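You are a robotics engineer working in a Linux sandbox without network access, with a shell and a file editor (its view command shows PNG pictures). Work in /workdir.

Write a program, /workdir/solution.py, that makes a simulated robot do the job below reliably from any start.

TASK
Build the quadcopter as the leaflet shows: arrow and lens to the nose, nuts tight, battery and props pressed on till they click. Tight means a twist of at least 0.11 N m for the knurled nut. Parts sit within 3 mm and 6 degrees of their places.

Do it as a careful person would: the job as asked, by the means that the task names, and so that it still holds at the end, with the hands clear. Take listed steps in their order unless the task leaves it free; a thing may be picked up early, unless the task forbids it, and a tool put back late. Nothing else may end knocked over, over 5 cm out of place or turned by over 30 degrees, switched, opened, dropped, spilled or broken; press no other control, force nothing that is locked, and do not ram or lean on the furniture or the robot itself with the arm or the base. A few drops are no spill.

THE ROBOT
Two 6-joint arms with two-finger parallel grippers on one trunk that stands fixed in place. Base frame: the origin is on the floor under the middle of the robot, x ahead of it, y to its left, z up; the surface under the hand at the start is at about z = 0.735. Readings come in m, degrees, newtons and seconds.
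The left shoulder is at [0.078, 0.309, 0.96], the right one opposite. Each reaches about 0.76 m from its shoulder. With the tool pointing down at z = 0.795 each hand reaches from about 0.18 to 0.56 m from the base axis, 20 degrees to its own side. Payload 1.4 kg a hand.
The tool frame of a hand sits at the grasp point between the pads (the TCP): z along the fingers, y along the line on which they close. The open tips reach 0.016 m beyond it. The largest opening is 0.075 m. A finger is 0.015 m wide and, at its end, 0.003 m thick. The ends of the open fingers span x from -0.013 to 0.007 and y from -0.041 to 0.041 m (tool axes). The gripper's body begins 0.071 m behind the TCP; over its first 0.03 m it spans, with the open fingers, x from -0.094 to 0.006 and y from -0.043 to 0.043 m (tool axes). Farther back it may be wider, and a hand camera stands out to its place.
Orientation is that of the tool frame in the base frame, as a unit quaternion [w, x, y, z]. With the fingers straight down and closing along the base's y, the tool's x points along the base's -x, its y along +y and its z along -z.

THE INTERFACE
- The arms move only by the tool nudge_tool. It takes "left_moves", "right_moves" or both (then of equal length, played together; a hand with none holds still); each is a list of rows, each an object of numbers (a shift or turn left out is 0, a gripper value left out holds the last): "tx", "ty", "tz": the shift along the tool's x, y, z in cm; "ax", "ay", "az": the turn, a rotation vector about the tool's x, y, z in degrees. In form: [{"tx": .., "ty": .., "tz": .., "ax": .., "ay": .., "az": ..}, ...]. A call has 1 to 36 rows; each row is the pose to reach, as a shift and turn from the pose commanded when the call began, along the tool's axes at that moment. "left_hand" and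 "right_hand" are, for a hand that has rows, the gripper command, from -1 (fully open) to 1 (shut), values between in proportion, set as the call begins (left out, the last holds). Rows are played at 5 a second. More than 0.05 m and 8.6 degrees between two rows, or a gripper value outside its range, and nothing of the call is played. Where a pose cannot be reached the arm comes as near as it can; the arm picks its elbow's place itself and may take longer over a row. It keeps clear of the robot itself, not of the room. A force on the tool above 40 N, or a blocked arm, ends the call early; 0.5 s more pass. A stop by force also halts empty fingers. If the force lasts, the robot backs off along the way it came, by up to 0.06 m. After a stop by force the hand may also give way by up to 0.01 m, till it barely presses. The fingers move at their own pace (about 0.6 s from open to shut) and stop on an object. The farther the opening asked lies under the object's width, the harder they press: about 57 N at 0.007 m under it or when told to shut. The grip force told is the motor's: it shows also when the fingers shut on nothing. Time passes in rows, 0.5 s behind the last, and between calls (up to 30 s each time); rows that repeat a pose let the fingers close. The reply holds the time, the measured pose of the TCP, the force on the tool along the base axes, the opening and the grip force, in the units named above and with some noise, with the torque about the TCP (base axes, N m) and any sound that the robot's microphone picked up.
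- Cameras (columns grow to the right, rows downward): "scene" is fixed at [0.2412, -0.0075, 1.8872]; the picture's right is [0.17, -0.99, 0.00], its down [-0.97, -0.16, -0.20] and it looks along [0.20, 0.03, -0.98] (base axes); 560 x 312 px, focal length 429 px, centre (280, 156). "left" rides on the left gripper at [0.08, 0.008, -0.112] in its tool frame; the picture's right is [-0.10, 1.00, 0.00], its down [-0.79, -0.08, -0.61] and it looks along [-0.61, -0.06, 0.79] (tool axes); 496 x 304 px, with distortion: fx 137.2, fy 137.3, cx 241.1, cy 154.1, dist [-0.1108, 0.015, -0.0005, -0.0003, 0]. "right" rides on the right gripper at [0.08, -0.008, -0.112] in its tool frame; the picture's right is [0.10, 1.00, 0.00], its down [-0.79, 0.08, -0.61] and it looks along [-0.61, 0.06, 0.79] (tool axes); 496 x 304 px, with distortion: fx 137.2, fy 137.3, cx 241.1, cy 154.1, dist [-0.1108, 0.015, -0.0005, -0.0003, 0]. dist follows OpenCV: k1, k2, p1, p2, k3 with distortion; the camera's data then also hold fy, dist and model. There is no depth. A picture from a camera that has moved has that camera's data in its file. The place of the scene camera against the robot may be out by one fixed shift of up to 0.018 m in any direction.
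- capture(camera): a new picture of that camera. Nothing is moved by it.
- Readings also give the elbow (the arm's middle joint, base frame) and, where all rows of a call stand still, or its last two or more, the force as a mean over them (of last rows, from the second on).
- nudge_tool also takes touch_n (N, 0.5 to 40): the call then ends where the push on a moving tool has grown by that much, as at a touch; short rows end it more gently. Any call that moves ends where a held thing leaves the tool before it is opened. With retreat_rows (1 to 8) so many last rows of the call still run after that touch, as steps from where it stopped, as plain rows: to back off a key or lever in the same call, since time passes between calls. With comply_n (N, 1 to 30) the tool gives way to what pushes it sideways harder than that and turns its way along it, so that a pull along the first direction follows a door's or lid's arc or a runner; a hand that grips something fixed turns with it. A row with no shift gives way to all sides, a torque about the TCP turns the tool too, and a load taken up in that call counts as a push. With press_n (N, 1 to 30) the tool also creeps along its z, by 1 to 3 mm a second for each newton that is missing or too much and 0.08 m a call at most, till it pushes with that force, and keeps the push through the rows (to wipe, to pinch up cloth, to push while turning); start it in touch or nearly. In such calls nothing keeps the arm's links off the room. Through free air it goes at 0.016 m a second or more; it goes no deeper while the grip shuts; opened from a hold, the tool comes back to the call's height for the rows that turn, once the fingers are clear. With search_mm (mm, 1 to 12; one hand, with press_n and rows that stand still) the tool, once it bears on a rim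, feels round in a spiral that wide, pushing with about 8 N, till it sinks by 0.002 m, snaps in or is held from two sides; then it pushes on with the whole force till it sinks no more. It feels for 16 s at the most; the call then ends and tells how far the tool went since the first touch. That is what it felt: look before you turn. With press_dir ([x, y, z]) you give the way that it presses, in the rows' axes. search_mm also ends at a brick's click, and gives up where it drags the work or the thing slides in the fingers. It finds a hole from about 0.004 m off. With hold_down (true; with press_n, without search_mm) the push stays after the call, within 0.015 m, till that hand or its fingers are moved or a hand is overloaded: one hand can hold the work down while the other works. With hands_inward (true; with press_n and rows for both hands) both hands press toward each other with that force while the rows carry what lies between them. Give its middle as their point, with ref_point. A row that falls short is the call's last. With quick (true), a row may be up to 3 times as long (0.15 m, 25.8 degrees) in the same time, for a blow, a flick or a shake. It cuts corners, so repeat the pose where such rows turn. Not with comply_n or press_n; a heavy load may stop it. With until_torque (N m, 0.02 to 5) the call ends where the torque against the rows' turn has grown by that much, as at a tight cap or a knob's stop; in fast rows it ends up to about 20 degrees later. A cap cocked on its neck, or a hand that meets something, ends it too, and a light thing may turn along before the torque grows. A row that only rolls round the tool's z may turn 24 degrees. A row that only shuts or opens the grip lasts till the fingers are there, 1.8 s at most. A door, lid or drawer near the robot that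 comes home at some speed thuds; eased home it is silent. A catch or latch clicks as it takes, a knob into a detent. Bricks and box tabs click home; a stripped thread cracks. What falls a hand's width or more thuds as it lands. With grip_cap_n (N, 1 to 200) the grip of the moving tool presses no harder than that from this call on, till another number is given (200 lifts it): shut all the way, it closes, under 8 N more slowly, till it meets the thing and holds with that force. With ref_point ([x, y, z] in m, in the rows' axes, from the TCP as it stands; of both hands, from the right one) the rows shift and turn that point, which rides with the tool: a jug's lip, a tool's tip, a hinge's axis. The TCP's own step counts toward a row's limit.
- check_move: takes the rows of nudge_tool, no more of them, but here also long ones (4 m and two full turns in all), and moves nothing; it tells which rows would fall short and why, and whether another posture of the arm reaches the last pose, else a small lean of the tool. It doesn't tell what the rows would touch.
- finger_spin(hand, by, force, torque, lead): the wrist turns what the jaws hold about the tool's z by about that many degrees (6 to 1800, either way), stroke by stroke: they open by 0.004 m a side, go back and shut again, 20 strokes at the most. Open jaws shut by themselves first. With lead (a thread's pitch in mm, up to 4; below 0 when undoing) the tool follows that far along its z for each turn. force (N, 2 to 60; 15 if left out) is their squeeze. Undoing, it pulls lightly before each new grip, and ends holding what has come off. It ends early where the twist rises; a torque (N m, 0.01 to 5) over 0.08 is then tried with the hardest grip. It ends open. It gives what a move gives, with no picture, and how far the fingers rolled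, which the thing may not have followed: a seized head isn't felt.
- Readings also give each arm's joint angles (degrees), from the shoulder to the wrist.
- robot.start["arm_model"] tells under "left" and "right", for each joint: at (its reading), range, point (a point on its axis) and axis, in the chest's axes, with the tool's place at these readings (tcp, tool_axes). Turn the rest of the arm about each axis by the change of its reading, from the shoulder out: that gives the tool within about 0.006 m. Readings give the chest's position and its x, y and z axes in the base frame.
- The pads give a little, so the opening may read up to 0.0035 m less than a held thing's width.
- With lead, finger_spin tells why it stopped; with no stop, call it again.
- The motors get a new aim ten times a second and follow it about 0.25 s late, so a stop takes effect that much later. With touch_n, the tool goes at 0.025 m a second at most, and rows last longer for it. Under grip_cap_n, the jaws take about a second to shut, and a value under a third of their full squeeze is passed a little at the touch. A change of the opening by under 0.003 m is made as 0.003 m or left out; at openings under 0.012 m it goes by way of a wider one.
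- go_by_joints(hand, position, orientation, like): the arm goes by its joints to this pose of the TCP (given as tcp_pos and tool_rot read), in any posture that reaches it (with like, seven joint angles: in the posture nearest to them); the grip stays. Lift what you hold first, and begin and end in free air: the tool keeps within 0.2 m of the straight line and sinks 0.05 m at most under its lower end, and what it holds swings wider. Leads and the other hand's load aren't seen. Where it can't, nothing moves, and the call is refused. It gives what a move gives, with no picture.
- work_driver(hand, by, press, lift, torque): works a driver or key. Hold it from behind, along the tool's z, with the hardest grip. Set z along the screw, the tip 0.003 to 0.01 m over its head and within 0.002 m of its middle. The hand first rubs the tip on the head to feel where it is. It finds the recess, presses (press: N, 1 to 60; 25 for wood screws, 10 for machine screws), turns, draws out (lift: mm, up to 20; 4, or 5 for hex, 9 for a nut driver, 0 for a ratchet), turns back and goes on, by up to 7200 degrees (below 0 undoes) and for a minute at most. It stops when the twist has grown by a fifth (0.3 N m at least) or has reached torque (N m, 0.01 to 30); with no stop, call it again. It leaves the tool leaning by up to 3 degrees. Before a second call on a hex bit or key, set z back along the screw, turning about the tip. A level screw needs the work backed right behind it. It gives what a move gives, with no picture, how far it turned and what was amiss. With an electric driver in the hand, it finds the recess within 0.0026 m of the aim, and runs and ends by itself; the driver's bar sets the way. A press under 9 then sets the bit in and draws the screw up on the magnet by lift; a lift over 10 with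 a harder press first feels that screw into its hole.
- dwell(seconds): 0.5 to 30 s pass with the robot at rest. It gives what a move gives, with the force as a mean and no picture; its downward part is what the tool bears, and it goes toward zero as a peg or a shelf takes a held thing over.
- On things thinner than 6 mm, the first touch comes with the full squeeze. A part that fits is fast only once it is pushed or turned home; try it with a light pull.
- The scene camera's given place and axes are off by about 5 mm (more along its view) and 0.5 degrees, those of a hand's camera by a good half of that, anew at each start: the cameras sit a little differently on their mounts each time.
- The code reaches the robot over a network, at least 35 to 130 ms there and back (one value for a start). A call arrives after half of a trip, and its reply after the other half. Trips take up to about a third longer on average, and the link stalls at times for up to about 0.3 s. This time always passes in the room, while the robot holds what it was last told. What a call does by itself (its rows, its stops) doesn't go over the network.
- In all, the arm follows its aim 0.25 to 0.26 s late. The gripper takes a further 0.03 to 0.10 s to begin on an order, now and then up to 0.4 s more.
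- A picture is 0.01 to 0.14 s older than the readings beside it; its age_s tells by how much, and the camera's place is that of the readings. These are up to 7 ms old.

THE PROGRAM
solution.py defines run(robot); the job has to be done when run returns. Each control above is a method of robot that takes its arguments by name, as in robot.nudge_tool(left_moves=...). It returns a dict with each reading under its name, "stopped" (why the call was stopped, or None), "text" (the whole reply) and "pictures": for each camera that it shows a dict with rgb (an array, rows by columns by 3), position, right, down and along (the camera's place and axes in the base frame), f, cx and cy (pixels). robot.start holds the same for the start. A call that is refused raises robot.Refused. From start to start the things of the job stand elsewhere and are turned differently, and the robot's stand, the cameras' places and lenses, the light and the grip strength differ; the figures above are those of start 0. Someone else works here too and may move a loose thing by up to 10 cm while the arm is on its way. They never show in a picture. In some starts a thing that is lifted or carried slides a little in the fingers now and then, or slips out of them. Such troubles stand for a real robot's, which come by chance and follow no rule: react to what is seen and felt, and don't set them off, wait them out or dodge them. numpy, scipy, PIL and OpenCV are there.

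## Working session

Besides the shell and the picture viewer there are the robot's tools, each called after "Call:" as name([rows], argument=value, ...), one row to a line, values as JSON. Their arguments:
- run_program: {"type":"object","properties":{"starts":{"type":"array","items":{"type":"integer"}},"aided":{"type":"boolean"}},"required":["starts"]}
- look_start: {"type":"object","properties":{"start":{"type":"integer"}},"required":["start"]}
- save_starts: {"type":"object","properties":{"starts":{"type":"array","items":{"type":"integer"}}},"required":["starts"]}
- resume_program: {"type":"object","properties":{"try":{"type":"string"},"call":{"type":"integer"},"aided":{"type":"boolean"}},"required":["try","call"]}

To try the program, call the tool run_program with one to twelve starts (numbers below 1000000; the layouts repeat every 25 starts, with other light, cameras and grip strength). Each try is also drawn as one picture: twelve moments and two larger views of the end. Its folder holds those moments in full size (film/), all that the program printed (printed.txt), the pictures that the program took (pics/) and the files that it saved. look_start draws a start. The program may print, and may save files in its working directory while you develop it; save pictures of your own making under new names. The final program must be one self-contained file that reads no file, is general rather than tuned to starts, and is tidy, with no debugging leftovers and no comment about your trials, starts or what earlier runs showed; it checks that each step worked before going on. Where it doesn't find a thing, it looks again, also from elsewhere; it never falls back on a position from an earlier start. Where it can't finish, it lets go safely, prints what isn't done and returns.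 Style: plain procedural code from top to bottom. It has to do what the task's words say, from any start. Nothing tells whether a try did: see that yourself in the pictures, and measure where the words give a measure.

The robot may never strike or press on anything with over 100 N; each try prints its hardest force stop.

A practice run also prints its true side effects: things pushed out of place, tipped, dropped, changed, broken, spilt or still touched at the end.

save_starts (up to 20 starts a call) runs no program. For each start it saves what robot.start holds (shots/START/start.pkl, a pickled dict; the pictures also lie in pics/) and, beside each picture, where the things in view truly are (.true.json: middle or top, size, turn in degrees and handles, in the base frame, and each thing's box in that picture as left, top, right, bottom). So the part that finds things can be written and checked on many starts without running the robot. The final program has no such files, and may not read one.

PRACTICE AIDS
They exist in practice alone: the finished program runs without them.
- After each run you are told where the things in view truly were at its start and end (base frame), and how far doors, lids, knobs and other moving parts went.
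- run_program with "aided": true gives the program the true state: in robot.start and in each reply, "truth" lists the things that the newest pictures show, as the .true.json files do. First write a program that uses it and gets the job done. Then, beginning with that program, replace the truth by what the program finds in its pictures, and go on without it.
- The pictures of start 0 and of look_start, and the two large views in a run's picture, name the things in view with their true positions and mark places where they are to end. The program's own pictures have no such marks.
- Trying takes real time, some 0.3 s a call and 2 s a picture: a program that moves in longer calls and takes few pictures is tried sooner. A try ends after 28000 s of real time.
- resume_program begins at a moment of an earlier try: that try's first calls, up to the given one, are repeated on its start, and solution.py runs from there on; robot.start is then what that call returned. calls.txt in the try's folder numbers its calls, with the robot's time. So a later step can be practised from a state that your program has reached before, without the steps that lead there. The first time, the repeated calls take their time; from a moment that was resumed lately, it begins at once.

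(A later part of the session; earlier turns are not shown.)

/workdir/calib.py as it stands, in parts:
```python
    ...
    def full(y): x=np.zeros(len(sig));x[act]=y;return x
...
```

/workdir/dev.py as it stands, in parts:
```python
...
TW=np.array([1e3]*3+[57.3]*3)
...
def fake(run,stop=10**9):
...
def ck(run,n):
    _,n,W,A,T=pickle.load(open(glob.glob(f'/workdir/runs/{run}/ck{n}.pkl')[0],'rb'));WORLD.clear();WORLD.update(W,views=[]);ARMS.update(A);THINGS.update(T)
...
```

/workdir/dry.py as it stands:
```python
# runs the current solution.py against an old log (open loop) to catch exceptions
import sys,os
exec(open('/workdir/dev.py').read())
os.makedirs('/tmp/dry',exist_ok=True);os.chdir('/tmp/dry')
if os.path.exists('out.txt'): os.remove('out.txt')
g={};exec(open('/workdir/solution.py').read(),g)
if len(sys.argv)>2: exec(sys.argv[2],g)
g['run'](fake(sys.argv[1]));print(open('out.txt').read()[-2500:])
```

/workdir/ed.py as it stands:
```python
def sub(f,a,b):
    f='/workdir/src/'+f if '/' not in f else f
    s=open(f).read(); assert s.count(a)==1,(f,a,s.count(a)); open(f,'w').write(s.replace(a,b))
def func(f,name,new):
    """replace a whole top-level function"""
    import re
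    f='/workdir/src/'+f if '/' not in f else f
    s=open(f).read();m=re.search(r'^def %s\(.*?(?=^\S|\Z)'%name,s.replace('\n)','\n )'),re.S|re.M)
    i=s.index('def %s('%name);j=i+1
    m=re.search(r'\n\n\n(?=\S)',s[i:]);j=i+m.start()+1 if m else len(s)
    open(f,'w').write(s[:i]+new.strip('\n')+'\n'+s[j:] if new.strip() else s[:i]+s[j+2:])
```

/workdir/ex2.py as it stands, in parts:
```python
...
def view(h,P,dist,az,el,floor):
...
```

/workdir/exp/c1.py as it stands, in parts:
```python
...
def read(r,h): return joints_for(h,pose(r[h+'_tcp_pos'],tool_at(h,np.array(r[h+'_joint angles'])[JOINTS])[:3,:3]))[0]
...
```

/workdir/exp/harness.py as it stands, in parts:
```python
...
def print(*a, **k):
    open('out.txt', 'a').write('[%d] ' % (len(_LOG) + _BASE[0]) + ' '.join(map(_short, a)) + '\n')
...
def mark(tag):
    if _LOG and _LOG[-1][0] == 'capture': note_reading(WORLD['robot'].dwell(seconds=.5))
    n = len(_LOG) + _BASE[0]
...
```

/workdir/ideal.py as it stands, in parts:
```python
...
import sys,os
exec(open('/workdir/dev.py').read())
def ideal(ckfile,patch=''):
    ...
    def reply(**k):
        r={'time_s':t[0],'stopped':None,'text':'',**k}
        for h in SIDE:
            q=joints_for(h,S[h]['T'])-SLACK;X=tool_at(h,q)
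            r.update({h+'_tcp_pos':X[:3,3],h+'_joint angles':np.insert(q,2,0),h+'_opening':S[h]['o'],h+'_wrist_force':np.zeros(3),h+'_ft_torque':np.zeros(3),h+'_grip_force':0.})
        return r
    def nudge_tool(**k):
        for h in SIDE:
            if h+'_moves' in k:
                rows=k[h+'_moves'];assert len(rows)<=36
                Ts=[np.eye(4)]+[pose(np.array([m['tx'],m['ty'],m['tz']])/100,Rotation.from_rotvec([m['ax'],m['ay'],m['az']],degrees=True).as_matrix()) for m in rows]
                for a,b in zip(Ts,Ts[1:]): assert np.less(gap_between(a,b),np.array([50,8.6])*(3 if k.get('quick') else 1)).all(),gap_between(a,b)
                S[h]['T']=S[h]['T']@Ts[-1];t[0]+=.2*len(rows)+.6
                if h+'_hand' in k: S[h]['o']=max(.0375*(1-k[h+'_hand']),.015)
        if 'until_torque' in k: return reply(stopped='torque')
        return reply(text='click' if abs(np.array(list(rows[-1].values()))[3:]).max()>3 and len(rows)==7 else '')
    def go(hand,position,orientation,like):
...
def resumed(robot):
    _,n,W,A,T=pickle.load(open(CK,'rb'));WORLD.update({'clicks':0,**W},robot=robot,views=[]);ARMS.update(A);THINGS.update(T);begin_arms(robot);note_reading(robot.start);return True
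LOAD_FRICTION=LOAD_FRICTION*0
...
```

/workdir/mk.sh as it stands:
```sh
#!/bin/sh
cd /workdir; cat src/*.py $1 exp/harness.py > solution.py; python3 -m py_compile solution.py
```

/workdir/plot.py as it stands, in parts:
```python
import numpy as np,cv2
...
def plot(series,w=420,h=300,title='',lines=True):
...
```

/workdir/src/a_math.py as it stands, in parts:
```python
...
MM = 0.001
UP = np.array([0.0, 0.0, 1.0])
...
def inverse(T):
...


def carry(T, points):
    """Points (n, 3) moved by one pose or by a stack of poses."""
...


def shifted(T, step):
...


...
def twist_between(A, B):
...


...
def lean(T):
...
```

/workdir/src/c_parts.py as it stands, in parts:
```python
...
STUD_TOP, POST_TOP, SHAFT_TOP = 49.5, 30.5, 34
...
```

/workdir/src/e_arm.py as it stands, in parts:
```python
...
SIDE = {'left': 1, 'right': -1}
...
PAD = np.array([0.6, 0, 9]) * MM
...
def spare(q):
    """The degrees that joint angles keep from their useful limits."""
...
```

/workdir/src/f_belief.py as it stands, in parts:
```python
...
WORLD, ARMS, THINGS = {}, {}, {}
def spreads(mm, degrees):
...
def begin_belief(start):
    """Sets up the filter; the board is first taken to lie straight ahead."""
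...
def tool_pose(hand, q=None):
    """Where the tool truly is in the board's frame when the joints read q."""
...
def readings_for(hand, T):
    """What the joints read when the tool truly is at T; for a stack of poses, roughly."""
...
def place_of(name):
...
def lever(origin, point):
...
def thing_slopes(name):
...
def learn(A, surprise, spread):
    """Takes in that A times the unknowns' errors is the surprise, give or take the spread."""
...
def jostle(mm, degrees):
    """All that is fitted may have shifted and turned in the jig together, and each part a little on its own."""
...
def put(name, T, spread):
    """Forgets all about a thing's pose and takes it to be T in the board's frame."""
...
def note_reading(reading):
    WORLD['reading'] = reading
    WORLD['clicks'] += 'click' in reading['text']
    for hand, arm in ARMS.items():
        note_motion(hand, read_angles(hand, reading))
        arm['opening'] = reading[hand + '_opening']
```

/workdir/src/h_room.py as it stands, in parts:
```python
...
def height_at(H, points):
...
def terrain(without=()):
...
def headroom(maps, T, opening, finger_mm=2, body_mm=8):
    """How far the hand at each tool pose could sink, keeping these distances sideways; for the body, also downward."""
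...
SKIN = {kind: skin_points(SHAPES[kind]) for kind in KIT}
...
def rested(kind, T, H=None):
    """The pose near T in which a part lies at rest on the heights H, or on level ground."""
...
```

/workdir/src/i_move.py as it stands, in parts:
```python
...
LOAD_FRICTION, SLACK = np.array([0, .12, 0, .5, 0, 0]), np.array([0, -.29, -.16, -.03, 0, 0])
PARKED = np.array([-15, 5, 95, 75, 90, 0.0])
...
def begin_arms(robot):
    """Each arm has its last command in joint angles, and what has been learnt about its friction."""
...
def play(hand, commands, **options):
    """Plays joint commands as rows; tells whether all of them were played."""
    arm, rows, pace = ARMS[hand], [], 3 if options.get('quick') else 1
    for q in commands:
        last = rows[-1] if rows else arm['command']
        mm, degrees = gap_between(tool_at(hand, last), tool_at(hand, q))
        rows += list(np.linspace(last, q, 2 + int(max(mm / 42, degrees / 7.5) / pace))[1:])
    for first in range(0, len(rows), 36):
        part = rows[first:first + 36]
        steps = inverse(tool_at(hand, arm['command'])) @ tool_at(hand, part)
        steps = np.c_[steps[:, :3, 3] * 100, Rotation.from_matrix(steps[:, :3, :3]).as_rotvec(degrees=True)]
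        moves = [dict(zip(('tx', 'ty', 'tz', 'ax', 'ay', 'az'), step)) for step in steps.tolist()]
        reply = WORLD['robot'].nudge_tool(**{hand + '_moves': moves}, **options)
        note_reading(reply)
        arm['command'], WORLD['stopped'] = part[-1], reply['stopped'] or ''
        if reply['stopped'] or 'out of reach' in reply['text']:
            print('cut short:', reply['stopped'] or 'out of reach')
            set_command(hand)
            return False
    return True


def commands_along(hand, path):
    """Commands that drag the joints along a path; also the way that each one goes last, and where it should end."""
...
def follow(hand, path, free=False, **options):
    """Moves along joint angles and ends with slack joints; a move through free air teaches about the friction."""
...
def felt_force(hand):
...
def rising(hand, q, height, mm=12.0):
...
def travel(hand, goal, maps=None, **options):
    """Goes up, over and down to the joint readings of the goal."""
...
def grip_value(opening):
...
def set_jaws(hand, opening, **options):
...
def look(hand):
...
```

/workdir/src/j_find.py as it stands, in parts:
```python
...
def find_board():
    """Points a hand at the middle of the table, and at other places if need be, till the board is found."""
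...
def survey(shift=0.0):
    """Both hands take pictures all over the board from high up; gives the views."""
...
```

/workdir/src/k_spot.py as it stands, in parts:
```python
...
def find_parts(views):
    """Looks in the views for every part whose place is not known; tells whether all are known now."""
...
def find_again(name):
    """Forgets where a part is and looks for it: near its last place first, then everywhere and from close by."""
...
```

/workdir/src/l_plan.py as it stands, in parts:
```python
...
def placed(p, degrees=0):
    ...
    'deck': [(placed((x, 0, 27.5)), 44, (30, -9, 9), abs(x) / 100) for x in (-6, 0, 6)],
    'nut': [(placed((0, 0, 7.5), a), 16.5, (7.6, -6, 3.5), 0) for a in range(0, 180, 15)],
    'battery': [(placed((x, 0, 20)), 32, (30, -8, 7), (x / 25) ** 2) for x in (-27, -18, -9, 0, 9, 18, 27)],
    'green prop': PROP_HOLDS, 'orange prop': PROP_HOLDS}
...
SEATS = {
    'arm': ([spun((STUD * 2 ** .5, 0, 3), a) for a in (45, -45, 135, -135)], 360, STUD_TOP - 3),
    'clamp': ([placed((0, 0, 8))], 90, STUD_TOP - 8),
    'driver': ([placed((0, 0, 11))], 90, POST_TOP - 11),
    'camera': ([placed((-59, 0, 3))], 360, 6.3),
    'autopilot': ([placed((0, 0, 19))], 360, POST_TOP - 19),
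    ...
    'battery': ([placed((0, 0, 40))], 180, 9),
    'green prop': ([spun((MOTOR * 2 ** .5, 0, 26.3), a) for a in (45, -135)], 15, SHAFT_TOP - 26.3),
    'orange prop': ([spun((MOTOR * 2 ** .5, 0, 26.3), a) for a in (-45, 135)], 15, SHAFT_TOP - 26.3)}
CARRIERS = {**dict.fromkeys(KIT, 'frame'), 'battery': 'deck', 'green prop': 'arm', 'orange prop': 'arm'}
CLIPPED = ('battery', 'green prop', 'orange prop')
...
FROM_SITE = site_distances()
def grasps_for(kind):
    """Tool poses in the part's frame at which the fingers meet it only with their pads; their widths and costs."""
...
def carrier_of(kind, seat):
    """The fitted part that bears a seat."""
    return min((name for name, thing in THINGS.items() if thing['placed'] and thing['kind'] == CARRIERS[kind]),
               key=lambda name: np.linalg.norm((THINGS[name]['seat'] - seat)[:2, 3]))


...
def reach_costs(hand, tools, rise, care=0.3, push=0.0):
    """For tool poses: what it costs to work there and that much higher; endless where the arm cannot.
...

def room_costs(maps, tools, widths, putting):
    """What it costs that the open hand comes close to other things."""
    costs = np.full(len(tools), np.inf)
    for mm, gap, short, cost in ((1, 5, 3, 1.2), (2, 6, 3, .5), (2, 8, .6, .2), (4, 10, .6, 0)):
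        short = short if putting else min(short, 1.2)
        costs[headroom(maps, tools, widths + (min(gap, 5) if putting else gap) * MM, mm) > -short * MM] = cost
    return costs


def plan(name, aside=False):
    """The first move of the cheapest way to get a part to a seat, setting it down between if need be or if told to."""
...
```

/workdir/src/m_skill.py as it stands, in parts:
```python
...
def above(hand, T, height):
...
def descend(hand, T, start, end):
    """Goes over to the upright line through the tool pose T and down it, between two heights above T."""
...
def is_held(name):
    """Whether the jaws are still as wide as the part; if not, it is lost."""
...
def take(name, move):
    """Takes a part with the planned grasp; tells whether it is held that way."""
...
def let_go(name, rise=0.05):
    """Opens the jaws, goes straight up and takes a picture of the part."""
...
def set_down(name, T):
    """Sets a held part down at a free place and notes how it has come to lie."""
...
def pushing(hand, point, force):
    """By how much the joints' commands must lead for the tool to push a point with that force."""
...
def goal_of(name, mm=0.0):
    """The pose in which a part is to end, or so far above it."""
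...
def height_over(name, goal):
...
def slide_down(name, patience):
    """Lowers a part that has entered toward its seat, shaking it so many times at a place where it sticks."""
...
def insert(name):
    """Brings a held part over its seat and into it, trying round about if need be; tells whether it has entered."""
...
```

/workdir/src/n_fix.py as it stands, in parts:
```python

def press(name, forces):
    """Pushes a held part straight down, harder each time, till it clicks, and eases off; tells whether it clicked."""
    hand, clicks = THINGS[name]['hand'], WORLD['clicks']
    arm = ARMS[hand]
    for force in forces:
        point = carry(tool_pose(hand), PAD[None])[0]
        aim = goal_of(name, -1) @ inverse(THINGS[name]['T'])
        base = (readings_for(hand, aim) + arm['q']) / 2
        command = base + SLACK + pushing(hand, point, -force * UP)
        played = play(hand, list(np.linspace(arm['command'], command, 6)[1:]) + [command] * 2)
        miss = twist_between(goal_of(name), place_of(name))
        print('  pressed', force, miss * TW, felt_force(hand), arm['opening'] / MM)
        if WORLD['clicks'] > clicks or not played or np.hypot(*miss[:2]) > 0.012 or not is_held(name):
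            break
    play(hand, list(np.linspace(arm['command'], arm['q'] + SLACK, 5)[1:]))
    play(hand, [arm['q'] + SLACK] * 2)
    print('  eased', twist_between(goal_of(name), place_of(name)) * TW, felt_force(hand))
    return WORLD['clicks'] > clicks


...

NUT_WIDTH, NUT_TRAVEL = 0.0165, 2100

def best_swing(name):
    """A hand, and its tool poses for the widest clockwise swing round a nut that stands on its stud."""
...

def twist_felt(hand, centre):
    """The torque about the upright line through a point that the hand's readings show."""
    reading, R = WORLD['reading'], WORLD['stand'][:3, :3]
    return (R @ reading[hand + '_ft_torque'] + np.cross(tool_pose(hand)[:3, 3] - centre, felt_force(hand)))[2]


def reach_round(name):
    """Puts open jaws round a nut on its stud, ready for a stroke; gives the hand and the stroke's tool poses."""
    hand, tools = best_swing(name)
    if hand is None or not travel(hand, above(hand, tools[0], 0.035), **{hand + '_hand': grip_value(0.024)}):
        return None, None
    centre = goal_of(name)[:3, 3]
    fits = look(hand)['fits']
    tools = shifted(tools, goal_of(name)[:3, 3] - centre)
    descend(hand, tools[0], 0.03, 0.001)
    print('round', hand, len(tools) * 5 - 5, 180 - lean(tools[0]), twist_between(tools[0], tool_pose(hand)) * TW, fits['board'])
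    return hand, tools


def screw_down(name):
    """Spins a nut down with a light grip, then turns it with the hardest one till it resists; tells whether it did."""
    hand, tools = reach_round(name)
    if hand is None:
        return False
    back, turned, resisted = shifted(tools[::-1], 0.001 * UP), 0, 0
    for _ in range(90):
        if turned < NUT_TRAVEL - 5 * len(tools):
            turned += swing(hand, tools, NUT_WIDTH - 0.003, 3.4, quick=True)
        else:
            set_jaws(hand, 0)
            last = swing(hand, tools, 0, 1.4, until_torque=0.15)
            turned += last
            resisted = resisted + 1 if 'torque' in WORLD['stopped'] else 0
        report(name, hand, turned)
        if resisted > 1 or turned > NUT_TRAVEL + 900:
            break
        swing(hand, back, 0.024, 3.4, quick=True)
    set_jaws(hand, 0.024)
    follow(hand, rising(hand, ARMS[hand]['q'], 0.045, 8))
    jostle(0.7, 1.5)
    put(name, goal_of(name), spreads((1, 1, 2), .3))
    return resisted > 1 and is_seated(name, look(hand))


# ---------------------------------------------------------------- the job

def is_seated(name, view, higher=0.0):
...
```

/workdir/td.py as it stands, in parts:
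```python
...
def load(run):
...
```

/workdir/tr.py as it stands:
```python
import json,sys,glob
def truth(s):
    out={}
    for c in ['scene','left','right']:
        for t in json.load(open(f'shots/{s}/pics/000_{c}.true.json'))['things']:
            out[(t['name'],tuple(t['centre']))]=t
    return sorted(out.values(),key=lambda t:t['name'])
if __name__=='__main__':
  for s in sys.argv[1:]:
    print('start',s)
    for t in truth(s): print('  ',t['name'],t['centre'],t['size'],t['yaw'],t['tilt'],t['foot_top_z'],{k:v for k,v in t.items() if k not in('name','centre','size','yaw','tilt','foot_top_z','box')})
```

```bash
cd /workdir
python3 - <<'E'
from dev import *
r=fake('020_start47');print({k:v for k,v in r.log[365-312][2].items() if 'left' not in k and 'right' not in k and k!='text'})
import collections
t0=r.start['time_s'];S=collections.defaultdict(lambda:np.zeros(3))
for n,k,rep in r.log:
    if isinstance(rep,str): continue
    t=rep.get('time_s',t0);S[n,'quick' in k]+=[1,t-t0,rep['real']];t0=t
print(dict(S))
E
cat > /tmp/e1.py <<'E'
import sys; sys.path.insert(0,'/workdir')
from ed import *
sub('f_belief.py',"'click' in reading['text']","any(sound in str(reading.get('heard')) for sound in ('snap', 'click'))")
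sub('l_plan.py',"0, 26.3), a) for a in (45, -135)], 15, SHAFT_TOP - 26.3)","0, 27.2), a) for a in (45, -135)], 15, SHAFT_TOP - 27.2)")
sub('l_plan.py',"0, 26.3), a) for a in (-45, 135)], 15, SHAFT_TOP - 26.3)","0, 27.2), a) for a in (-45, 135)], 15, SHAFT_TOP - 27.2)")
s=open('/workdir/src/n_fix.py').read()
s=s[:s.index('def twist_felt')]+'''def reach_round(name):
    """Puts open jaws round a nut on its stud, ready for a stroke; gives the hand and the stroke's tool poses."""
    hand, tools = best_swing(name)
    if hand is None or not travel(hand, above(hand, tools[0], 0.035), **{hand + '_hand': grip_value(0.024)}):
        return None, None
    centre = goal_of(name)[:3, 3]
    fits = look(hand)['fits']
    tools = shifted(tools, goal_of(name)[:3, 3] - centre)
    descend(hand, tools[0], 0.03, 0.001)
    print('round', hand, len(tools) * 5 - 5, 180 - lean(tools[0]), twist_between(tools[0], tool_pose(hand)) * TW, fits['board'])
    return hand, tools


def screw_down(name):
    """Spins a nut down with a light grip, then turns it with the hardest one till it resists at two headings.

    Tells whether it is tight; a nut that is not on its stud counts as lost.
    """
    thing, (hand, tools) = THINGS[name], reach_round(name)
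    if hand is None:
        return False
    back, resisted, missed, most = shifted(tools[::-1], 0.001 * UP), 0, 0, max(thing['turned'], NUT_TRAVEL) + 1000
    for _ in range(100):
        if thing['turned'] < NUT_TRAVEL - 5 * len(tools):
            turned, stop = swing(hand, tools, NUT_WIDTH - 0.003, 3.4, quick=True), 0
        else:
            set_jaws(hand, 0)
            turned = swing(hand, tools, 0, 1.4, until_torque=FIRM_TWIST)
            stop = 'torque' in WORLD['stopped']
            resisted = (resisted + 1 if turned < 40 else 1) * stop
        gripped = WORLD['reading'][hand + '_grip_force'] > 4 and ARMS[hand]['opening'] > 0.011
        thing['turned'] += turned * gripped
        missed = 0 if gripped else missed + 1
        report(name, hand, thing['turned'])
        if resisted > 1 or missed > 2 or thing['turned'] > most:
            break
        if stop and nearest_row(hand, tools) < 10:
            swing(hand, back[::-1][:min(17, len(tools) * 2 // 3)], 0.024, 3.4, quick=True)
        else:
            swing(hand, back, 0.024, 3.4, quick=True)
    set_jaws(hand, 0.024)
    follow(hand, rising(hand, ARMS[hand]['q'], 0.045, 8))
    jostle(0.7, 1.5)
    put(name, goal_of(name), spreads((1, 1, 2), .3))
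    is_seated(name, look(hand))
    thing['known'] = thing['turned'] > 360
    return resisted > 1 and missed == 0
'''
s=s.replace("NUT_WIDTH, NUT_TRAVEL = 0.0165, 2100","NUT_WIDTH, NUT_TRAVEL, FIRM_TWIST = 0.0165, 2100, 0.15")
open('/workdir/src/n_fix.py','w').write(s)
func('n_fix.py','swing','''
def nearest_row(hand, tools):
    return int(np.einsum('nij,ij->n', tools[:, :3, :3], tool_pose(hand)[:3, :3]).argmax())


def swing(hand, tools, opening, every, **options):
    """Sets the jaws and swings along tool poses from the nearest one on, by every so many; gives the degrees turned."""
    first, last = nearest_row(hand, tools), len(tools) - 1
    rows = np.linspace(first, last, 2 + int((last - first) / every))[1:].round().astype(int)
    commands = commands_along(hand, [readings_for(hand, T) for T in tools[rows]])[0]
    play(hand, commands, **{hand + '_hand': grip_value(opening)}, **options)
    return 5 * (nearest_row(hand, tools) - first)
''')
func('n_fix.py','press','''
def press(name, forces):
    """Pushes a held part straight down, harder each time, till it clicks, and eases off."""
    hand, clicks = THINGS[name]['hand'], WORLD['clicks']
    arm = ARMS[hand]
    for force in forces:
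        between = (readings_for(hand, goal_of(name) @ inverse(THINGS[name]['T'])) + arm['q']) / 2
        command = between + SLACK + pushing(hand, carry(tool_pose(hand), PAD[None])[0], -force * UP)
        played = play(hand, list(np.linspace(arm['command'], command, 5)[1:]) + [command] * 2)
        miss = twist_between(goal_of(name), place_of(name))
        print('  pressed', force, miss * TW, felt_force(hand), arm['opening'] / MM)
        if WORLD['clicks'] > clicks or not played or np.hypot(*miss[:2]) > 0.015 or not is_held(name):
            break
    for rows in (5, 3):
        play(hand, np.linspace(arm['command'], arm['q'] + SLACK, rows)[1:])
    print('  eased', twist_between(goal_of(name), place_of(name)) * TW, felt_force(hand))
''')
sub('i_move.py',"""        reply = WORLD['robot'].nudge_tool(**{hand + '_moves': moves}, **options)
""","""        try:
            reply = WORLD['robot'].nudge_tool(**{hand + '_moves': moves}, **options)
        except WORLD['robot'].Refused as refusal:
            reply = {**WORLD['reading'], 'heard': None, 'stopped': str(refusal)}
""")
E
python3 /tmp/e1.py; cat > src/o_job.py <<'E'


# ---------------------------------------------------------------- the job

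def is_seated(name, view):
    """Whether the view shows the part in its seat."""
    count, share, _ = view['fits'].get(name, (0, 0, 0))
    miss = twist_between(goal_of(name), THINGS[name]['T'])
    print('seated?', count, share, miss * TW)
    miss[5] *= SEATS[THINGS[name]['kind']][1] > 15
    return share > 0.45 and np.linalg.norm(miss[:3]) < 0.0026 and np.linalg.norm(miss[3:]) < np.radians(5)


def note_fitted(name, fast=True):
    """Takes a part to be in its seat from now on."""
    thing = THINGS[name]
    carrier = carrier_of(thing['kind'], thing['seat'])
    A = thing_slopes(name) - lever(THINGS[carrier]['T'][:3, 3], thing['T'][:3, 3]) @ thing_slopes(carrier)
    learn(A[:5], twist_between(thing['T'], goal_of(name))[:5], spreads((.4, .4, .3), .5)[:5])
    thing.update(placed=True, fast=fast)


def fasten(name):
    """Brings a held part into its seat and makes it fast there; if that works, it is noted as fitted."""
    thing, clicks = THINGS[name], WORLD['clicks']
    kind = thing['kind']
    if not insert(name):
        return
    slide_down(name, 0 if kind in CLIPPED or kind == 'nut' else 4)
    if is_held(name) and kind in CLIPPED and WORLD['clicks'] == clicks:
        press(name, (10, 16, 21, 26, 31, 36))
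    elif is_held(name) and kind != 'nut' and height_over(name, goal_of(name)) > 0.002:
        press(name, (6,))
    if not is_held(name):
        return
    hand = let_go(name)
    jostle(0.4, 0.5)
    if kind == 'nut':
        thing['turned'] = 0
        tight = screw_down(name) or thing['known'] and screw_down(name)
        if thing['known']:
            note_fitted(name, tight)
    elif is_seated(name, look(hand)) and kind not in CLIPPED or kind in CLIPPED and WORLD['clicks'] > clicks:
        note_fitted(name)


def fit(name, aside=False):
    """Takes a part and fits it to a seat, or only sets it aside; tells whether that has been done."""
    thing, anew = THINGS[name], False
    for attempt in range(12):
        if not thing['known'] and not find_again(name):
            break
        move = plan(name, aside or anew and bool(thing['hand']))
        if move is None:
            print('NOPLAN', name, thing['hand'])
            break
        print('PLAN', name, move['hand'], move['seat'] is not None and move['seat'][:2, 3] / MM, move['steps'], move['cost'], move['width'] / MM,
              180 - lean(place_of(name) @ move['grasp']), 180 - lean(move['to'] @ move['grasp']))
        anew, thing['seat'] = False, move['seat']
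        if not thing['hand'] and not take(name, move):
            continue
        if move['seat'] is None:
            set_down(name, move['to'])
            if aside and not thing['hand'] and name not in in_the_way():
                return True
        else:
            fasten(name)
            if thing['placed']:
                return True
            anew = True
    if thing['hand']:
        put_down_anywhere(name)
    return False


def put_down_anywhere(name):
    """Sets a held part down on the nearest free ground, turned as it is."""
    hand, T, maps = THINGS[name]['hand'], place_of(name), terrain()
    T = shifted(T, -carry(T, SKIN[THINGS[name]['kind']])[:, 2].min() * UP)
    steps = np.mgrid[-0.3:0.3:0.02, -0.4:0.4:0.02, 0:1].reshape(3, -1).T
    for step in steps[np.argsort(np.linalg.norm(steps, axis=1))]:
        there = shifted(T, step)
        tool, under = there @ inverse(THINGS[name]['T']), height_at(maps[8], carry(there, SKIN[THINGS[name]['kind']]))
        if not under.any() and spare(readings_for(hand, tool)) > 3 and headroom(maps, tool, THINGS[name]['width']) > -0.01:
            return set_down(name, there)


def in_the_way():
    """The loose parts that lie where the motor arms come to be."""
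    return [name for name, thing in THINGS.items() if thing['known'] and not thing['placed']
            and height_at(FROM_SITE, carry(thing['T'], SKIN[thing['kind']])).min() < 14]


STEPS = ['arm'] * 4 + ['clamp', 'driver', 'camera', 'autopilot', 'deck'] + ['nut'] * 4 + ['battery'] + [
    'green prop', 'orange prop'] * 2


def build():
    """Goes through the leaflet's steps in their order, as long as each one works."""
    for kind in STEPS[sum(thing['placed'] for thing in THINGS.values()) - 1:]:
        name = min((name for name, thing in THINGS.items() if thing['kind'] == kind and not thing['placed']),
                   key=lambda name: name not in in_the_way())
        mark(name)
        for other in in_the_way() if kind == 'arm' else []:
            if other != name:
                fit(other, aside=True)
        if not fit(name):
            return


def run(robot):
    if not resumed(robot):
        begin_belief(robot.start)
        begin_arms(robot)
        if not find_board():
            print('Not done: the project board was not found, so nothing was built.')
            return
        find_parts(survey())
        print('missing', [name for name, thing in THINGS.items() if not thing['known']])
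        for name, thing in THINGS.items():
            if not thing['known']:
                find_again(name)
    build()
    mark('end')
    for hand in SIDE:
        travel(hand, PARKED)
    undone = [name for name, thing in THINGS.items() if name != 'frame' and not thing.get('fast')]
    print('Not done: ' + ', '.join(undone) + '.' if undone else 'The quadcopter is built.')
E
cat > exp/full.py <<'E'
def report(name,hand,turned):
    r=WORLD['reading'];g=goal_of(name)[:3,3]
    print('stroke',turned,(carry(tool_pose(hand),PAD[None])[0]-g)/MM,felt_force(hand),ARMS[hand]['opening']/MM,r[hand+'_grip_force'])
E
python3 - <<'E'
import sys; sys.path.insert(0,'/workdir')
from ed import *
sub('/workdir/ideal.py',"return reply(text='click' if abs(np.array(list(rows[-1].values()))[3:]).max()>3 and len(rows)==7 else '')","return reply(heard='snap' if abs(np.array(list(rows[-1].values()))[:3]).max()>1 and len(rows)==6 else None)")
sub('/workdir/ideal.py',"h+'_grip_force':0.","h+'_grip_force':9.")
sub('/workdir/ideal.py',"THINGS.update(T);begin_arms","THINGS.update(T);THINGS['frame']['seat']=np.eye(4);begin_arms")
sub('/workdir/ideal.py',"        if 'until_torque' in k: return reply(stopped='torque')","        if 'until_torque' in k:\n            h='left' if 'left_moves' in k else 'right';S[h]['T']=S[h]['T']@inverse(Ts[-1])@Ts[1];return reply(stopped='torque')")
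E
./mk.sh exp/full.py; ls runs/018_start47/*.pkl; time python3 ideal.py runs/018_start47/ck2[0-9].pkl | cut -c1-170 | grep -E 'PLAN|Error|RESULT|File|line|done|built|MARK end|round' | head -90
```

```text
{'stopped': None, 'time_s': 767.5, 'chest position': [-0.0001, -0.0, 0.9601], 'chest axes': [[1.0, 0.0, 0.0003], [0.0, 1.0, 0.0], [-0.0003, 0.0, 1.0]], 'heard': 'snap', 'stops so far': 1, 'truth': [{'name': 'motor arm', 'centre': [0.532, 0.136, 0.765], 'size': [0.136, 0.029, 0.031], 'yaw': 45.0, 'tilt': 0, 'foot_top_z': [0.75, 0.781]}, {'name': 'motor arm', 'centre': [0.532, 0.024, 0.765], 'size': [0.136, 0.029, 0.031], 'yaw': -45.0, 'tilt': 0, 'foot_top_z': [0.75, 0.781]}, {'name': 'motor arm', 'centre': [0.418, 0.136, 0.765], 'size': [0.136, 0.029, 0.031], 'yaw': 135.0, 'tilt': 0, 'foot_top_z': [0.75, 0.781]}, {'name': 'motor arm', 'centre': [0.419, 0.023, 0.765], 'size': [0.136, 0.029, 0.031], 'yaw': -136.0, 'tilt': 1, 'foot_top_z': [0.75, 0.781]}, {'name': 'arm clamp plate', 'centre': [0.476, 0.08, 0.757], 'size': [0.072, 0.072, 0.003], 'yaw': -90.0, 'tilt': 0, 'foot_top_z': [0.755, 0.758]}, {'name': 'nose camera', 'centre': [0.412, 0.08, 0.761], 'size': [0.02, 0.031, 0.023], 'yaw': -90.0, 'tilt': 0, 'foot_top_z': [0.75, 0.773]}, {'name': 'top deck', 'centre': [0.463, 0.08, 0.777], 'size': [0.072, 0.114, 0.038], 'yaw': -90.0, 'tilt': 0, 'foot_top_z': [0.758, 0.796]}, {'name': 'knurled nut', 'centre': [0.399, -0.361, 0.753], 'size': [0.017, 0.017, 0.012], 'yaw': 174.0, 'tilt': 0, 'foot_top_z': [0.747, 0.759]}, {'name': 'knurled nut', 'centre': [0.408, -0.097, 0.753], 'size': [0.017, 0.017, 0.012], 'yaw': -8.0, 'tilt': 0, 'foot_top_z': [0.747, 0.759]}, {'name': 'knurled nut', 'centre': [0.272, -0.116, 0.753], 'size': [0.017, 0.017, 0.012], 'yaw': -145.0, 'tilt': 0, 'foot_top_z':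 [0.747, 0.759]}, {'name': 'knurled nut', 'centre': [0.251, 0.126, 0.741], 'size': [0.017, 0.017, 0.012], 'yaw': 110.0, 'tilt': 0, 'foot_top_z': [0.735, 0.747]}, {'name': 'clip-in battery', 'centre': [0.54, -0.226, 0.761], 'size': [0.032, 0.072, 0.028], 'yaw': -180.0, 'tilt': 0, 'foot_top_z': [0.747, 0.775]}, {'name': 'orange push-on prop', 'centre': [0.291, -0.355, 0.754], 'size': [0.127, 0.015, 0.02], 'yaw': -111.0, 'tilt': 90, 'foot_top_z': [0.746, 0.763]}, {'name': 'green push-on prop', 'centre': [0.38, -0.015, 0.784], 'size': [0.127, 0.015, 0.02], 'yaw': 44.0, 'tilt': 1, 'foot_top_z': [0.774, 0.794]}, {'name': 'orange push-on prop', 'centre': [0.403, -0.197, 0.754], 'size': [0.127, 0.015, 0.02], 'yaw': 81.0, 'tilt': 90, 'foot_top_z': [0.746, 0.763]}, {'name': 'green push-on prop', 'centre': [0.325, -0.062, 0.754], 'size': [0.127, 0.015, 0.02], 'yaw': 139.0, 'tilt': 90, 'foot_top_z': [0.746, 0.763]}], 'pictures': {}, 'real': 10.325140714645386}
{('nudge_tool', False): array([ 186.  ,  512.3 , 1127.13]), ('capture', False): array([67.  ,  0.  , 46.65]), ('dwell', False): array([4.  , 5.7 , 2.91]), ('nudge_tool', True): array([ 20.  ,  64.  , 267.21]), ('go_by_joints', False): array([ 3.  ,  2.4 , 11.37])}
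runs/018_start47/ck105.pkl
runs/018_start47/ck129.pkl
runs/018_start47/ck154.pkl
runs/018_start47/ck186.pkl
runs/018_start47/ck207.pkl
runs/018_start47/ck226.pkl
runs/018_start47/ck249.pkl
runs/018_start47/ck311.pkl
runs/018_start47/ck39.pkl
runs/018_start47/ck56.pkl
runs/018_start47/ck80.pkl
runs/018_start47/log.pklTraceback (most recent call last):
  File "/workdir/ideal.py", line 43, in <module>
    if __name__=='__main__': print(ideal(os.path.abspath(sys.argv[1])))
                                   ~~~~~^^^^^^^^^^^^^^^^^^^^^^^^^^^^^^
  File "/workdir/ideal.py", line 8, in ideal
    key,n,W,A,T=pickle.load(open(ckfile,'rb'));S={h:dict(T=tool_at(h,A[h]['command']),o=A[h]['opening'],g=-1) for h in SIDE};t=[key[0]*1000]
                            ~~~~^^^^^^^^^^^^^
FileNotFoundError: [Errno 2] No such file or directory: '/workdir/runs/018_start47/ck2[0-9].pkl'

real	0m0.902s
user	0m1.203s
sys	0m0.085s
```

```bash
cd /workdir && time python3 ideal.py runs/018_start47/ck39.pkl | cut -c1-170 | grep -E 'PLAN|Error|RESULT|File|line|done|built|MARK end|round' | head -90; python3 dry.py 018_start28 | tail -5 | cut -c1-200
```

```text
  File "<string>", line 2164, in run
  File "<string>", line 2106, in run
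  File "<string>", line 2089, in build
  File "<string>", line 2036, in fit
  File "<string>", line 1583, in plan
  File "<string>", line 1515, in seat_now
  File "<string>", line 1509, in carrier_of
ValueError: min() iterable argument is empty
  File "<string>", line 2164, in run
  File "<string>", line 2106, in run
  File "<string>", line 2089, in build
  File "<string>", line 2036, in fit
  File "<string>", line 1583, in plan
  File "<string>", line 1515, in seat_now
  File "<string>", line 1509, in carrier_of
ValueError: min() iterable argument is empty
  File "<string>", line 1509, in carrier_of
ValueError: min() iterable argument is empty

[54] real 17 s cpu 22 s

real	0m1.051s
user	0m1.439s
sys	0m0.091s
```

```bash
cd /workdir && python3 - <<'E'
from ed import *
sub('l_plan.py',"key=lambda name: np.linalg.norm((THINGS[name]['seat'] - seat)[:2, 3]))","key=lambda name: np.linalg.norm((THINGS[name]['seat'] - seat)[:2, 3]), default='frame')")
E
./mk.sh exp/full.py; time python3 ideal.py runs/018_start47/ck39.pkl | cut -c1-170 | grep -E 'PLAN|Error|RESULT|File|line|done|built|MARK end|round' | head -90; python3 dry.py 018_start28 | tail -5 | cut -c1-200
```

```text
[0] PLAN green prop 2 right False 3 5.6 20.0 7.7 9.0
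[12] PLAN arm 1 left (29 -29) 1 1.5 16.0 30 30
[29] PLAN arm 2 left (29 29) 1 1.6 16.0 25 25
[46] PLAN arm 3 left (-29 -29) 1 1.7 16.0 5.1 5.0
[64] PLAN arm 4 left (-29 29) 1 1.6 16.0 4.7 10.0
[80] PLAN clamp left (0.00 0.00) 1 1.3 46 20 20.0
[95] PLAN driver left (0.00 0.00) 1 1.3 44 20 20.0
[109] PLAN camera left (-59 0.00) 1 1.4 20.0 20 20.0
[121] PLAN autopilot left (0.00 0.00) 1 2.0 41 8.4 10.0
[134] PLAN deck right (0.00 0.00) 1 1.8 44 40 40
[150] PLAN nut 1 right (29 -29) 1 1.6 16.5 35 35
[166] round left 150 20.0 (-0.01 0.00 1.0 -0.00 -0.00 0.00) (50 0.90 0)
[201] PLAN nut 2 left (29 29) 1 1.4 16.5 25 25
[217] round left 220 10.0 (-0.01 0.00 1.0 -0.00 -0.00 -0.00) (50 0.90 0)
[244] PLAN nut 3 left (-29 29) 1 1.6 16.5 14.6 15.0
[259] round left 225 0.00 (-0.01 0.00 1.0 -0.00 -0.00 -0.00) (50 0.90 0)
[286] NOPLAN nut 4 None
[286] MARK end t=861 real=25
[288] Not done: nut 4, battery, green prop 1, green prop 2, orange prop 1, orange prop 2.
  File "<string>", line 43, in call
End: diverged at 54: dwell logged, nudge_tool asked

[54] real 22 s cpu 27 s

real	0m25.780s
user	0m27.718s
sys	0m1.332s
```

```bash
cd /workdir && python3 - <<'E'
from dev import *
ck('020_start47',591)
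for n in THINGS:
    if 'nut' in n: print(n,THINGS[n]['T'][:3,3]*1e3,lean(THINGS[n]['T']),THINGS[n]['placed'])
n='nut 4';G,w,c=grasps_for('nut');maps=terrain([n]);T=place_of(n)
for hand in SIDE:
    r=reach_costs(hand,T@G,.02);ok=np.isfinite(r);print(hand,ok.sum(),np.isfinite(room_costs(maps,T@G[ok],w[ok],False)).sum(), np.sort(headroom(maps,T@G[ok],w[ok]+.005,1))[-5:]*1e3)
E
grep -n 'nut 4' runs/018_start47/out.txt | head
```

```text
nut 1 [ -76.81 -441.73    0.74] 0.4106250358402517 False
nut 2 [29.71 27.98 39.94] 0.024063385100331916 True
nut 3 [-203.59 -196.54    0.29] 0.2815712888077244 False
nut 4 [-224.44   45.39  -12.05] 0.12229014757574858 False
left 308 0 [-7.22 -6.69 -6.2  -6.19 -3.92]
right 224 0 [-6.2  -6.   -3.92 -3.72 -3.23]
```

```bash
cd /workdir && cat tp.py td.py | head -60; python3 - <<'E'
from ed import *
sub('l_plan.py',"    'nut': [(placed((0, 0, 7.5), a), 16.5, (7.6, -6, 3.5), 0) for a in range(0, 180, 15)],\n",
"    'nut': [(placed((0, 0, z), a), 16.5, (7.6, low, 11 - z), cost) for a in range(0, 180, 15)\n            for z, low, cost in ((7.5, -6, 0), (9, -3, 1))],\n")
func('l_plan.py','room_costs','''
def room_costs(maps, tools, widths, putting):
    """What it costs that the open hand comes close to other things, or would be held up some mm short by them."""
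    costs = np.full(len(tools), np.inf)
    tight = 3 if putting else 1.2
    for mm, gap, short, cost in ((1, 4, 3.5, 4), (1, 5, tight, 1.2), (2, 6, tight, .5), (2, 8, .6, .2), (4, 10, .6, 0)):
        costs[headroom(maps, tools, widths + (min(gap, 5) if putting else gap) * MM, mm) > -short * MM] = cost
    return costs
''')
E
```

```text
exec(open("td.py").read())
for s in map(int,sys.argv[1:]):
    begin_belief(fake('011_start1').start);WORLD.pop('bare',0)
    WORLD['stand'],th,err=pickle.load(open('found%d.pkl'%s,'rb'))
    for h in ARMS: ARMS[h]['errors']=err[h]
    for n,(T,k) in th.items(): THINGS[n].update(T=T,known=k)
    THINGS['frame']['placed']=True;t0=time.time();out=[]
    for n,t in THINGS.items():
        if n=='frame' or not t['known']: continue
        txt=n.replace(' prop','').replace(' ','')+':'
        for i in range(5):
            p=plan(n)
            if not p: txt+='NONE';break
            sl=lambda T:180-lean(T@p['grasp'])
            txt+=('%.1f'%p['cost'] if i==0 else '')+'%s%.0f>%.0f'%(p['hand'][0].upper(),sl(t['T']),sl(p['to']))+('m' if t['kind']=='arm' and p['width']>.02 else '')
            t['T']=p['to'] if p['seat'] is not None else rested(t['kind'],p['to'])
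            if p['seat'] is not None: t.update(placed=True,seat=p['seat']);break
        out.append(txt)
    print(s,MS[s],'%.0f s'%(time.time()-t0),' '.join(out),flush=True)
exec(open("dev.py").read())
import tr,re
MS=pickle.load(open('MS.pkl','rb'))
def load(run):
    robot=fake(run);begin_belief(robot.start);begin_arms(robot);find_board();return survey()
RUNS=['010_start0','010_start21']+['011_start%d'%i for i in range(1,13)]
NAME={'arm':'motor arm','clamp':'arm clamp plate','driver':'motor driver board','camera':'nose camera','autopilot':'autopilot board','deck':'top deck','nut':'knurled nut','battery':'clip-in battery','green prop':'green push-on prop','orange prop':'orange push-on prop'}
def true_parts(s):
    F=np.r_[MS[s%25][:2],.747];out=[]
    for s2 in (s%25,s%25+25):
        if s2>29: continue
        for t in tr.truth(s2):
            k=[k for k in NAME if NAME[k]==t['name']]
            c=np.array(t['centre'])-F
            if k and not any(o[0]==k[0] and np.linalg.norm(o[1]-c)<.01 for o in out): out.append((k[0],c,t['yaw']+90*(k[0] in('autopilot','camera','deck','battery')),t['tilt']))
    return out
def compare(kind,T,parts):
    c=carry(T,SHAPES[kind]['middle'][None])[0]
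    ps=[p for p in parts if p[0]==kind]
    if not ps: return '--'
    p=min(ps,key=lambda p:np.linalg.norm(p[1]-c))
    if np.linalg.norm(p[1]-c)>.03: return '--'
    sym={'nut':1,'driver':90,'clamp':90,'battery':180,'green prop':180,'orange prop':180}.get(kind,360)
    return 'd=%s yaw %.0f tilt %.0f/%d'%(np.round((c-p[1])*1e3,1),(heading(T[:3,0])-p[2]+sym/2)%sym-sym/2,lean(T),p[3])
```

```bash
cd /workdir && cat > tp.py <<'E'
# offline plan test: tp.py N... (foundN.pkl) or tp.py runs/X/ckN.pkl ...
exec(open("td.py").read())
say=print;OUT=[]
def print(*a):
    if a[0]=='NOPLAN': OUT.append('**NONE '+a[1]+'**')
    if a[0]=='PLAN': OUT.append('%s:%.1f%s%.0f>%.0f%s'%(a[1].replace(' prop','').replace(' ','')[:3]+a[1][-1]*a[1][-1].isdigit(),a[5],a[2][0].upper(),a[7],a[8],'m' if 'arm' in a[1] and a[6]>20 else '' if a[3] is not False else '_'))
def mark(*a): pass
def take(name,move): return True
def set_down(name,T): THINGS[name]['T']=rested(THINGS[name]['kind'],T)
def fasten(name):
    t=THINGS[name];t['T']=goal_of(name)
    if t['kind']=='nut':
        h,tools=best_swing(name);OUT.append('**NOSWING**' if h is None else '[%s%d/%.0f]'%(h[0],5*len(tools)-5,180-lean(tools[0])))
    t.update(placed=True,fast=True)
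def setup(s):
    begin_belief(fake('011_start1').start);WORLD.pop('bare',0)
    if s.isdigit():
        WORLD['stand'],th,err=pickle.load(open('found%s.pkl'%s,'rb'))
        for h in ARMS: ARMS[h]['errors']=err[h]
        for n,(T,k) in th.items(): THINGS[n].update(T=T,known=k)
    else:
        _,n,W,A,T=pickle.load(open(s,'rb'));WORLD.update(W);ARMS.update(A);THINGS.update(T)
    THINGS['frame'].update(placed=True,seat=np.eye(4))
def find_again(name): OUT.append('**LOST '+name+'**');return False
if __name__=='__main__':
  for s in sys.argv[1:]:
    setup(s);t0=time.time();OUT.clear();build()
    say(s,-WORLD['stand'][:2,3],'%.0f s'%(time.time()-t0),' '.join(OUT),flush=True)
E
(python3 tp.py 0 1 2 3 4 5 6 > o0.txt 2>&1 & python3 tp.py 7 8 9 10 11 12 21 > o1.txt 2>&1; wait); cat o0.txt o1.txt
```

```text
0 [ 0.51 -0.02] 50 s aut:3.1L30>30_ gre2:3.8R40>36_ arm1:1.8L20>20 arm2:2.4L45>45 arm3:2.8L0>0_ arm3:1.7R20>20 arm4:7.8L5>5m arm4:5.1L41>50m cla:2.0R25>25 dri:1.6R25>25 cam:2.1L30>30 aut:1.6R25>25 dec:1.5R30>30 nut1:1.5R30>30 [r125/30] nut2:1.7R35>35 [l120/40] nut3:1.7R25>25 [r220/10] nut4:1.8R30>30 [l145/20] bat:2.3R25>25 gre1:3.9L50>40_ gre1:1.6R5>5 ora1:3.9R24>51_ ora1:1.6L5>5 gre2:4.4R5>5_ gre2:3.3L35>35 ora2:6.6R13>6_ ora2:4.4R40>50
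1 [ 0.52 -0.02] 56 s nut4:2.7L15>15_ arm1:4.7L25>25m arm1:1.7L25>25 arm2:2.3R45>45 arm3:2.2L45>45 arm4:2.8L0>0_ arm4:1.7R20>20 cla:2.0R25>25 dri:1.6R25>25 cam:2.2L30>30 aut:1.9L40>40 dec:1.5R35>35 nut1:1.6R30>30 [r120/30] nut2:1.7R40>40 [l110/40] nut3:1.7R20>20 [r220/10] nut4:1.8L30>30 [l125/20] bat:2.4R30>30 gre1:3.9L41>36_ gre1:1.6R5>5 ora1:5.5R3>1_ ora1:3.7L50>40_ ora1:1.7L10>10 gre2:6.7R9>9_ gre2:4.9L35>55 ora2:6.4R19>19_ ora2:4.4R40>50
2 [ 0.46 -0.07] 72 s nut2:2.4R5>5_ nut3:2.5R10>10_ arm1:1.7L20>20 arm2:2.0L45>45 arm3:1.6R5>5 arm4:2.7L3>10_ arm4:1.5R30>30 cla:1.3R19>20 dri:2.0L30>35 cam:1.8R35>35 aut:2.5L30>30 dec:1.3R20>20 nut1:1.3R20>20 [r225/5] nut2:1.4R25>25 [r220/10] nut3:1.6R10>10 [r225/0] nut4:1.6R15>15 [r225/0] bat:1.4R14>15 gre1:1.5R0>0 ora1:1.6R0>0 gre2:3.1R35>35 ora2:4.7L48>36_ ora2:2.2R25>25
3 [0.57 0.08] 11 s dri:3.0L3>5_ gre1:4.2R45>45_ arm1:4.9L26>40m arm1:1.7L20>20 arm2:3.3L5>5_ arm2:2.1R40>40 arm3:2.2L45>45 arm4:5.1L1>0_ arm4:3.9L35>35 cla:2.1L30>30 dri:1.8L30>30 cam:2.5L30>30 aut:3.2L13>5_ aut:1.7L30>30 **NONE deck**
4 [0.57 0.03] 17 s **NONE deck** nut1:3.1R20>20_ nut2:3.0L15>15_ arm1:4.7L25>25m arm1:1.8L25>25 **NONE deck** arm2:2.5L45>45 **NONE deck** arm3:3.2L5>5_ arm3:2.0R35>35 **NONE deck** arm4:4.8L0>0_ arm4:3.6R50>50 cla:2.2L30>30 dri:2.1L34>40 cam:3.8L45>45_ cam:1.5L30>30 aut:2.0L32>40 **NONE deck**
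5 [ 0.45 -0.07] 54 s arm1:1.6R5>5 arm2:2.6L0>0_ arm2:1.4R30>30 arm3:2.6L5>5_ arm3:1.4R20>20 arm4:2.7L0>0_ arm4:1.6R5>5 cla:1.3R19>20 dri:1.2R14>15 cam:1.6L25>25 aut:1.8L34>35 dec:1.3R15>15 nut1:1.3R20>20 [r225/5] nut2:1.4R25>25 [r220/10] nut3:1.6R0>0 [r225/0] nut4:1.7R5>5 [r225/0] bat:1.5R15>15 gre1:1.6R1>0 ora1:1.6R1>0 gre2:5.6R51>26_ gre2:2.8L30>30 ora2:4.5R41>36_ ora2:2.1R20>20
6 [ 0.51 -0.07] 43 s gre1:3.9R37>36_ arm1:2.3L45>45 arm2:1.9R45>45 arm3:2.8L5>5_ arm3:1.6R15>15 arm4:3.3L1>0_ arm4:2.1R40>40 cla:1.6R19>20 dri:1.4R24>25 cam:1.6L34>35 aut:2.7L16>20_ aut:1.4R25>25 dec:2.8R10>10_ dec:1.5R25>25 nut1:1.4R30>30 [r145/25] nut2:1.5R35>35 [r115/30] nut3:1.7R20>20 [r225/5] nut4:1.8R25>25 [r220/10] bat:2.0R25>25 gre1:1.6R0>0 ora1:2.0R5>5 gre2:7.2R44>44_ gre2:4.5L40>50 ora2:5.1R23>51_ ora2:2.7R30>30
7 [ 0.46 -0.12] 40 s dri:2.3R5>5_ aut:2.7R30>30_ arm1:1.8L28>25 arm2:2.6L9>5_ arm2:1.4R20>20 arm3:2.6L1>0_ arm3:1.4R25>25 arm4:3.0L0>0_ arm4:1.8R10>10 cla:1.2R14>15 dri:1.2R15>15 cam:1.7L35>35 aut:1.2R15>15 dec:1.3R20>20 nut1:1.3R20>20 [r225/5] nut2:1.3R20>20 [r220/10] nut3:1.6R5>5 [r230/0] **NONE nut 4**
8 [ 0.55 -0.07] 52 s aut:3.6L40>40_ arm1:5.5L45>45m arm1:2.0L35>35 arm2:3.6L25>25_ arm2:2.0R45>45 arm3:7.0L22>44m arm3:2.5R50>50 arm4:5.1L0>0_ arm4:3.9L50>50 cla:2.1R30>30 dri:1.8R29>30 cam:2.9L45>45 aut:1.7R30>30 dec:1.7R40>40 nut1:1.7R35>35 [r115/40] nut2:1.8R40>40 [r105/45] nut3:1.8R25>25 [r150/20] nut4:4.1R20>20_ nut4:2.7L40>50 [r125/30] bat:2.9R35>35 gre1:1.6R5>5 ora1:5.1R36>41_ ora1:2.0L15>15 gre2:6.9R16>14_ gre2:5.0L40>50 ora2:6.1R11>9_ ora2:4.3R45>45
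9 [ 0.56 -0.02] 33 s arm2:2.8L50>50 arm1:2.5L45>45 arm3:2.9L10>10_ arm3:1.8R25>25 arm4:3.5L10>10_ arm4:2.3R45>45 cla:2.2R35>35 dri:2.2R35>35 cam:2.8L40>40 aut:2.4L44>45 dec:4.9R45>45_ dec:2.1L45>45 nut1:1.8R41>40 [r110/45] nut2:1.9R30>30 [r125/25] nut3:2.0L45>45 [r100/50] nut4:3.9R15>15_ nut4:2.7L40>50 [l110/35] **NONE battery**
10 [ 0.47 -0.13] 74 s dec:2.5R10>10_ nut2:2.4R0>0_ nut4:2.5R15>15_ arm1:1.8R5>5 arm2:1.6R35>35 arm3:1.8L25>25 arm4:2.7L45>45 cla:1.2R14>15 dri:2.9L40>40 cam:1.8L35>35 aut:2.0R35>35 dec:1.3R15>15 nut1:1.4R10>10 [r225/5] nut2:1.3R20>20 [r215/10] nut3:1.6R5>5 [r230/0] nut4:1.6R15>15 [r230/0] bat:1.5R15>15 gre1:3.8R35>41_ gre1:1.6R5>5 ora1:5.0R11>54_ ora1:1.6R5>5 gre2:6.9R30>39_ gre2:4.6L40>50 **LOST orange prop 2**
11 [ 0.45 -0.02] 67 s dri:2.4L6>5_ gre2:4.3R21>44_ arm1:1.6L35>35 arm2:1.6L10>10 arm3:1.9R45>45 arm4:2.4L5>5 cla:1.5L20>20 dri:1.3R20>20 cam:1.3L15>15 aut:1.4L25>25 dec:1.3R25>25 nut1:1.3R25>25 [r220/10] nut2:1.4L25>25 [l145/15] nut3:1.6L15>15 [l225/5] nut4:1.6R0>0 [r230/0] bat:1.7R15>15 gre1:5.0R40>36_ gre1:1.5R0>0 ora1:2.0R1>0 gre2:3.0L30>30 ora2:4.7R29>46_ ora2:2.1R15>15
12 [ 0.52 -0.07] 48 s dri:2.6L10>10_ nut4:2.7L16>15_ ora1:4.1R45>45_ arm1:1.9L30>30 arm2:2.9L5>5_ arm2:1.8R40>40 arm3:3.4L1>0_ arm3:2.3R40>40 arm4:3.6L5>5_ arm4:2.3R45>45 cla:1.8R29>30 dri:1.4R25>25 cam:2.7L25>25_ cam:1.2R15>15 aut:3.1L25>25_ aut:1.6R25>25 dec:1.4R30>30 nut1:1.5R30>30 [r130/30] nut2:1.6R35>35 [r115/35] nut3:1.7R20>20 [r225/5] nut4:1.8R25>25 [r150/15] bat:2.1R25>25 gre1:1.6R5>5 ora1:2.0L15>15 gre2:6.9R21>44_ gre2:4.0L40>40 ora2:6.2R5>4_ ora2:4.5R40>50
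21 [ 0.62 -0.07] 21 s dec:3.8R40>40_ nut1:3.5L30>30_ nut2:3.2R10>10_ arm1:2.5L45>45 arm2:4.6L49>50_ arm2:2.0R35>35 arm3:3.7R51>50 arm4:9.6L20>20m arm4:6.2R50>50m cla:2.4R40>40 dri:2.8R40>40 cam:2.5L54>55 aut:4.4L44>50_ aut:2.3R45>45 dec:2.0R45>45 nut1:2.1R45>45 [r95/55] nut2:2.1R35>35 [r110/40] nut3:2.2R40>40 [r110/50] nut4:3.7R6>6_ nut4:2.4R30>60 [r80/55] bat:5.9R55>55 gre1:2.1R15>15 ora1:3.2R30>30 **NONE green prop 2**
```

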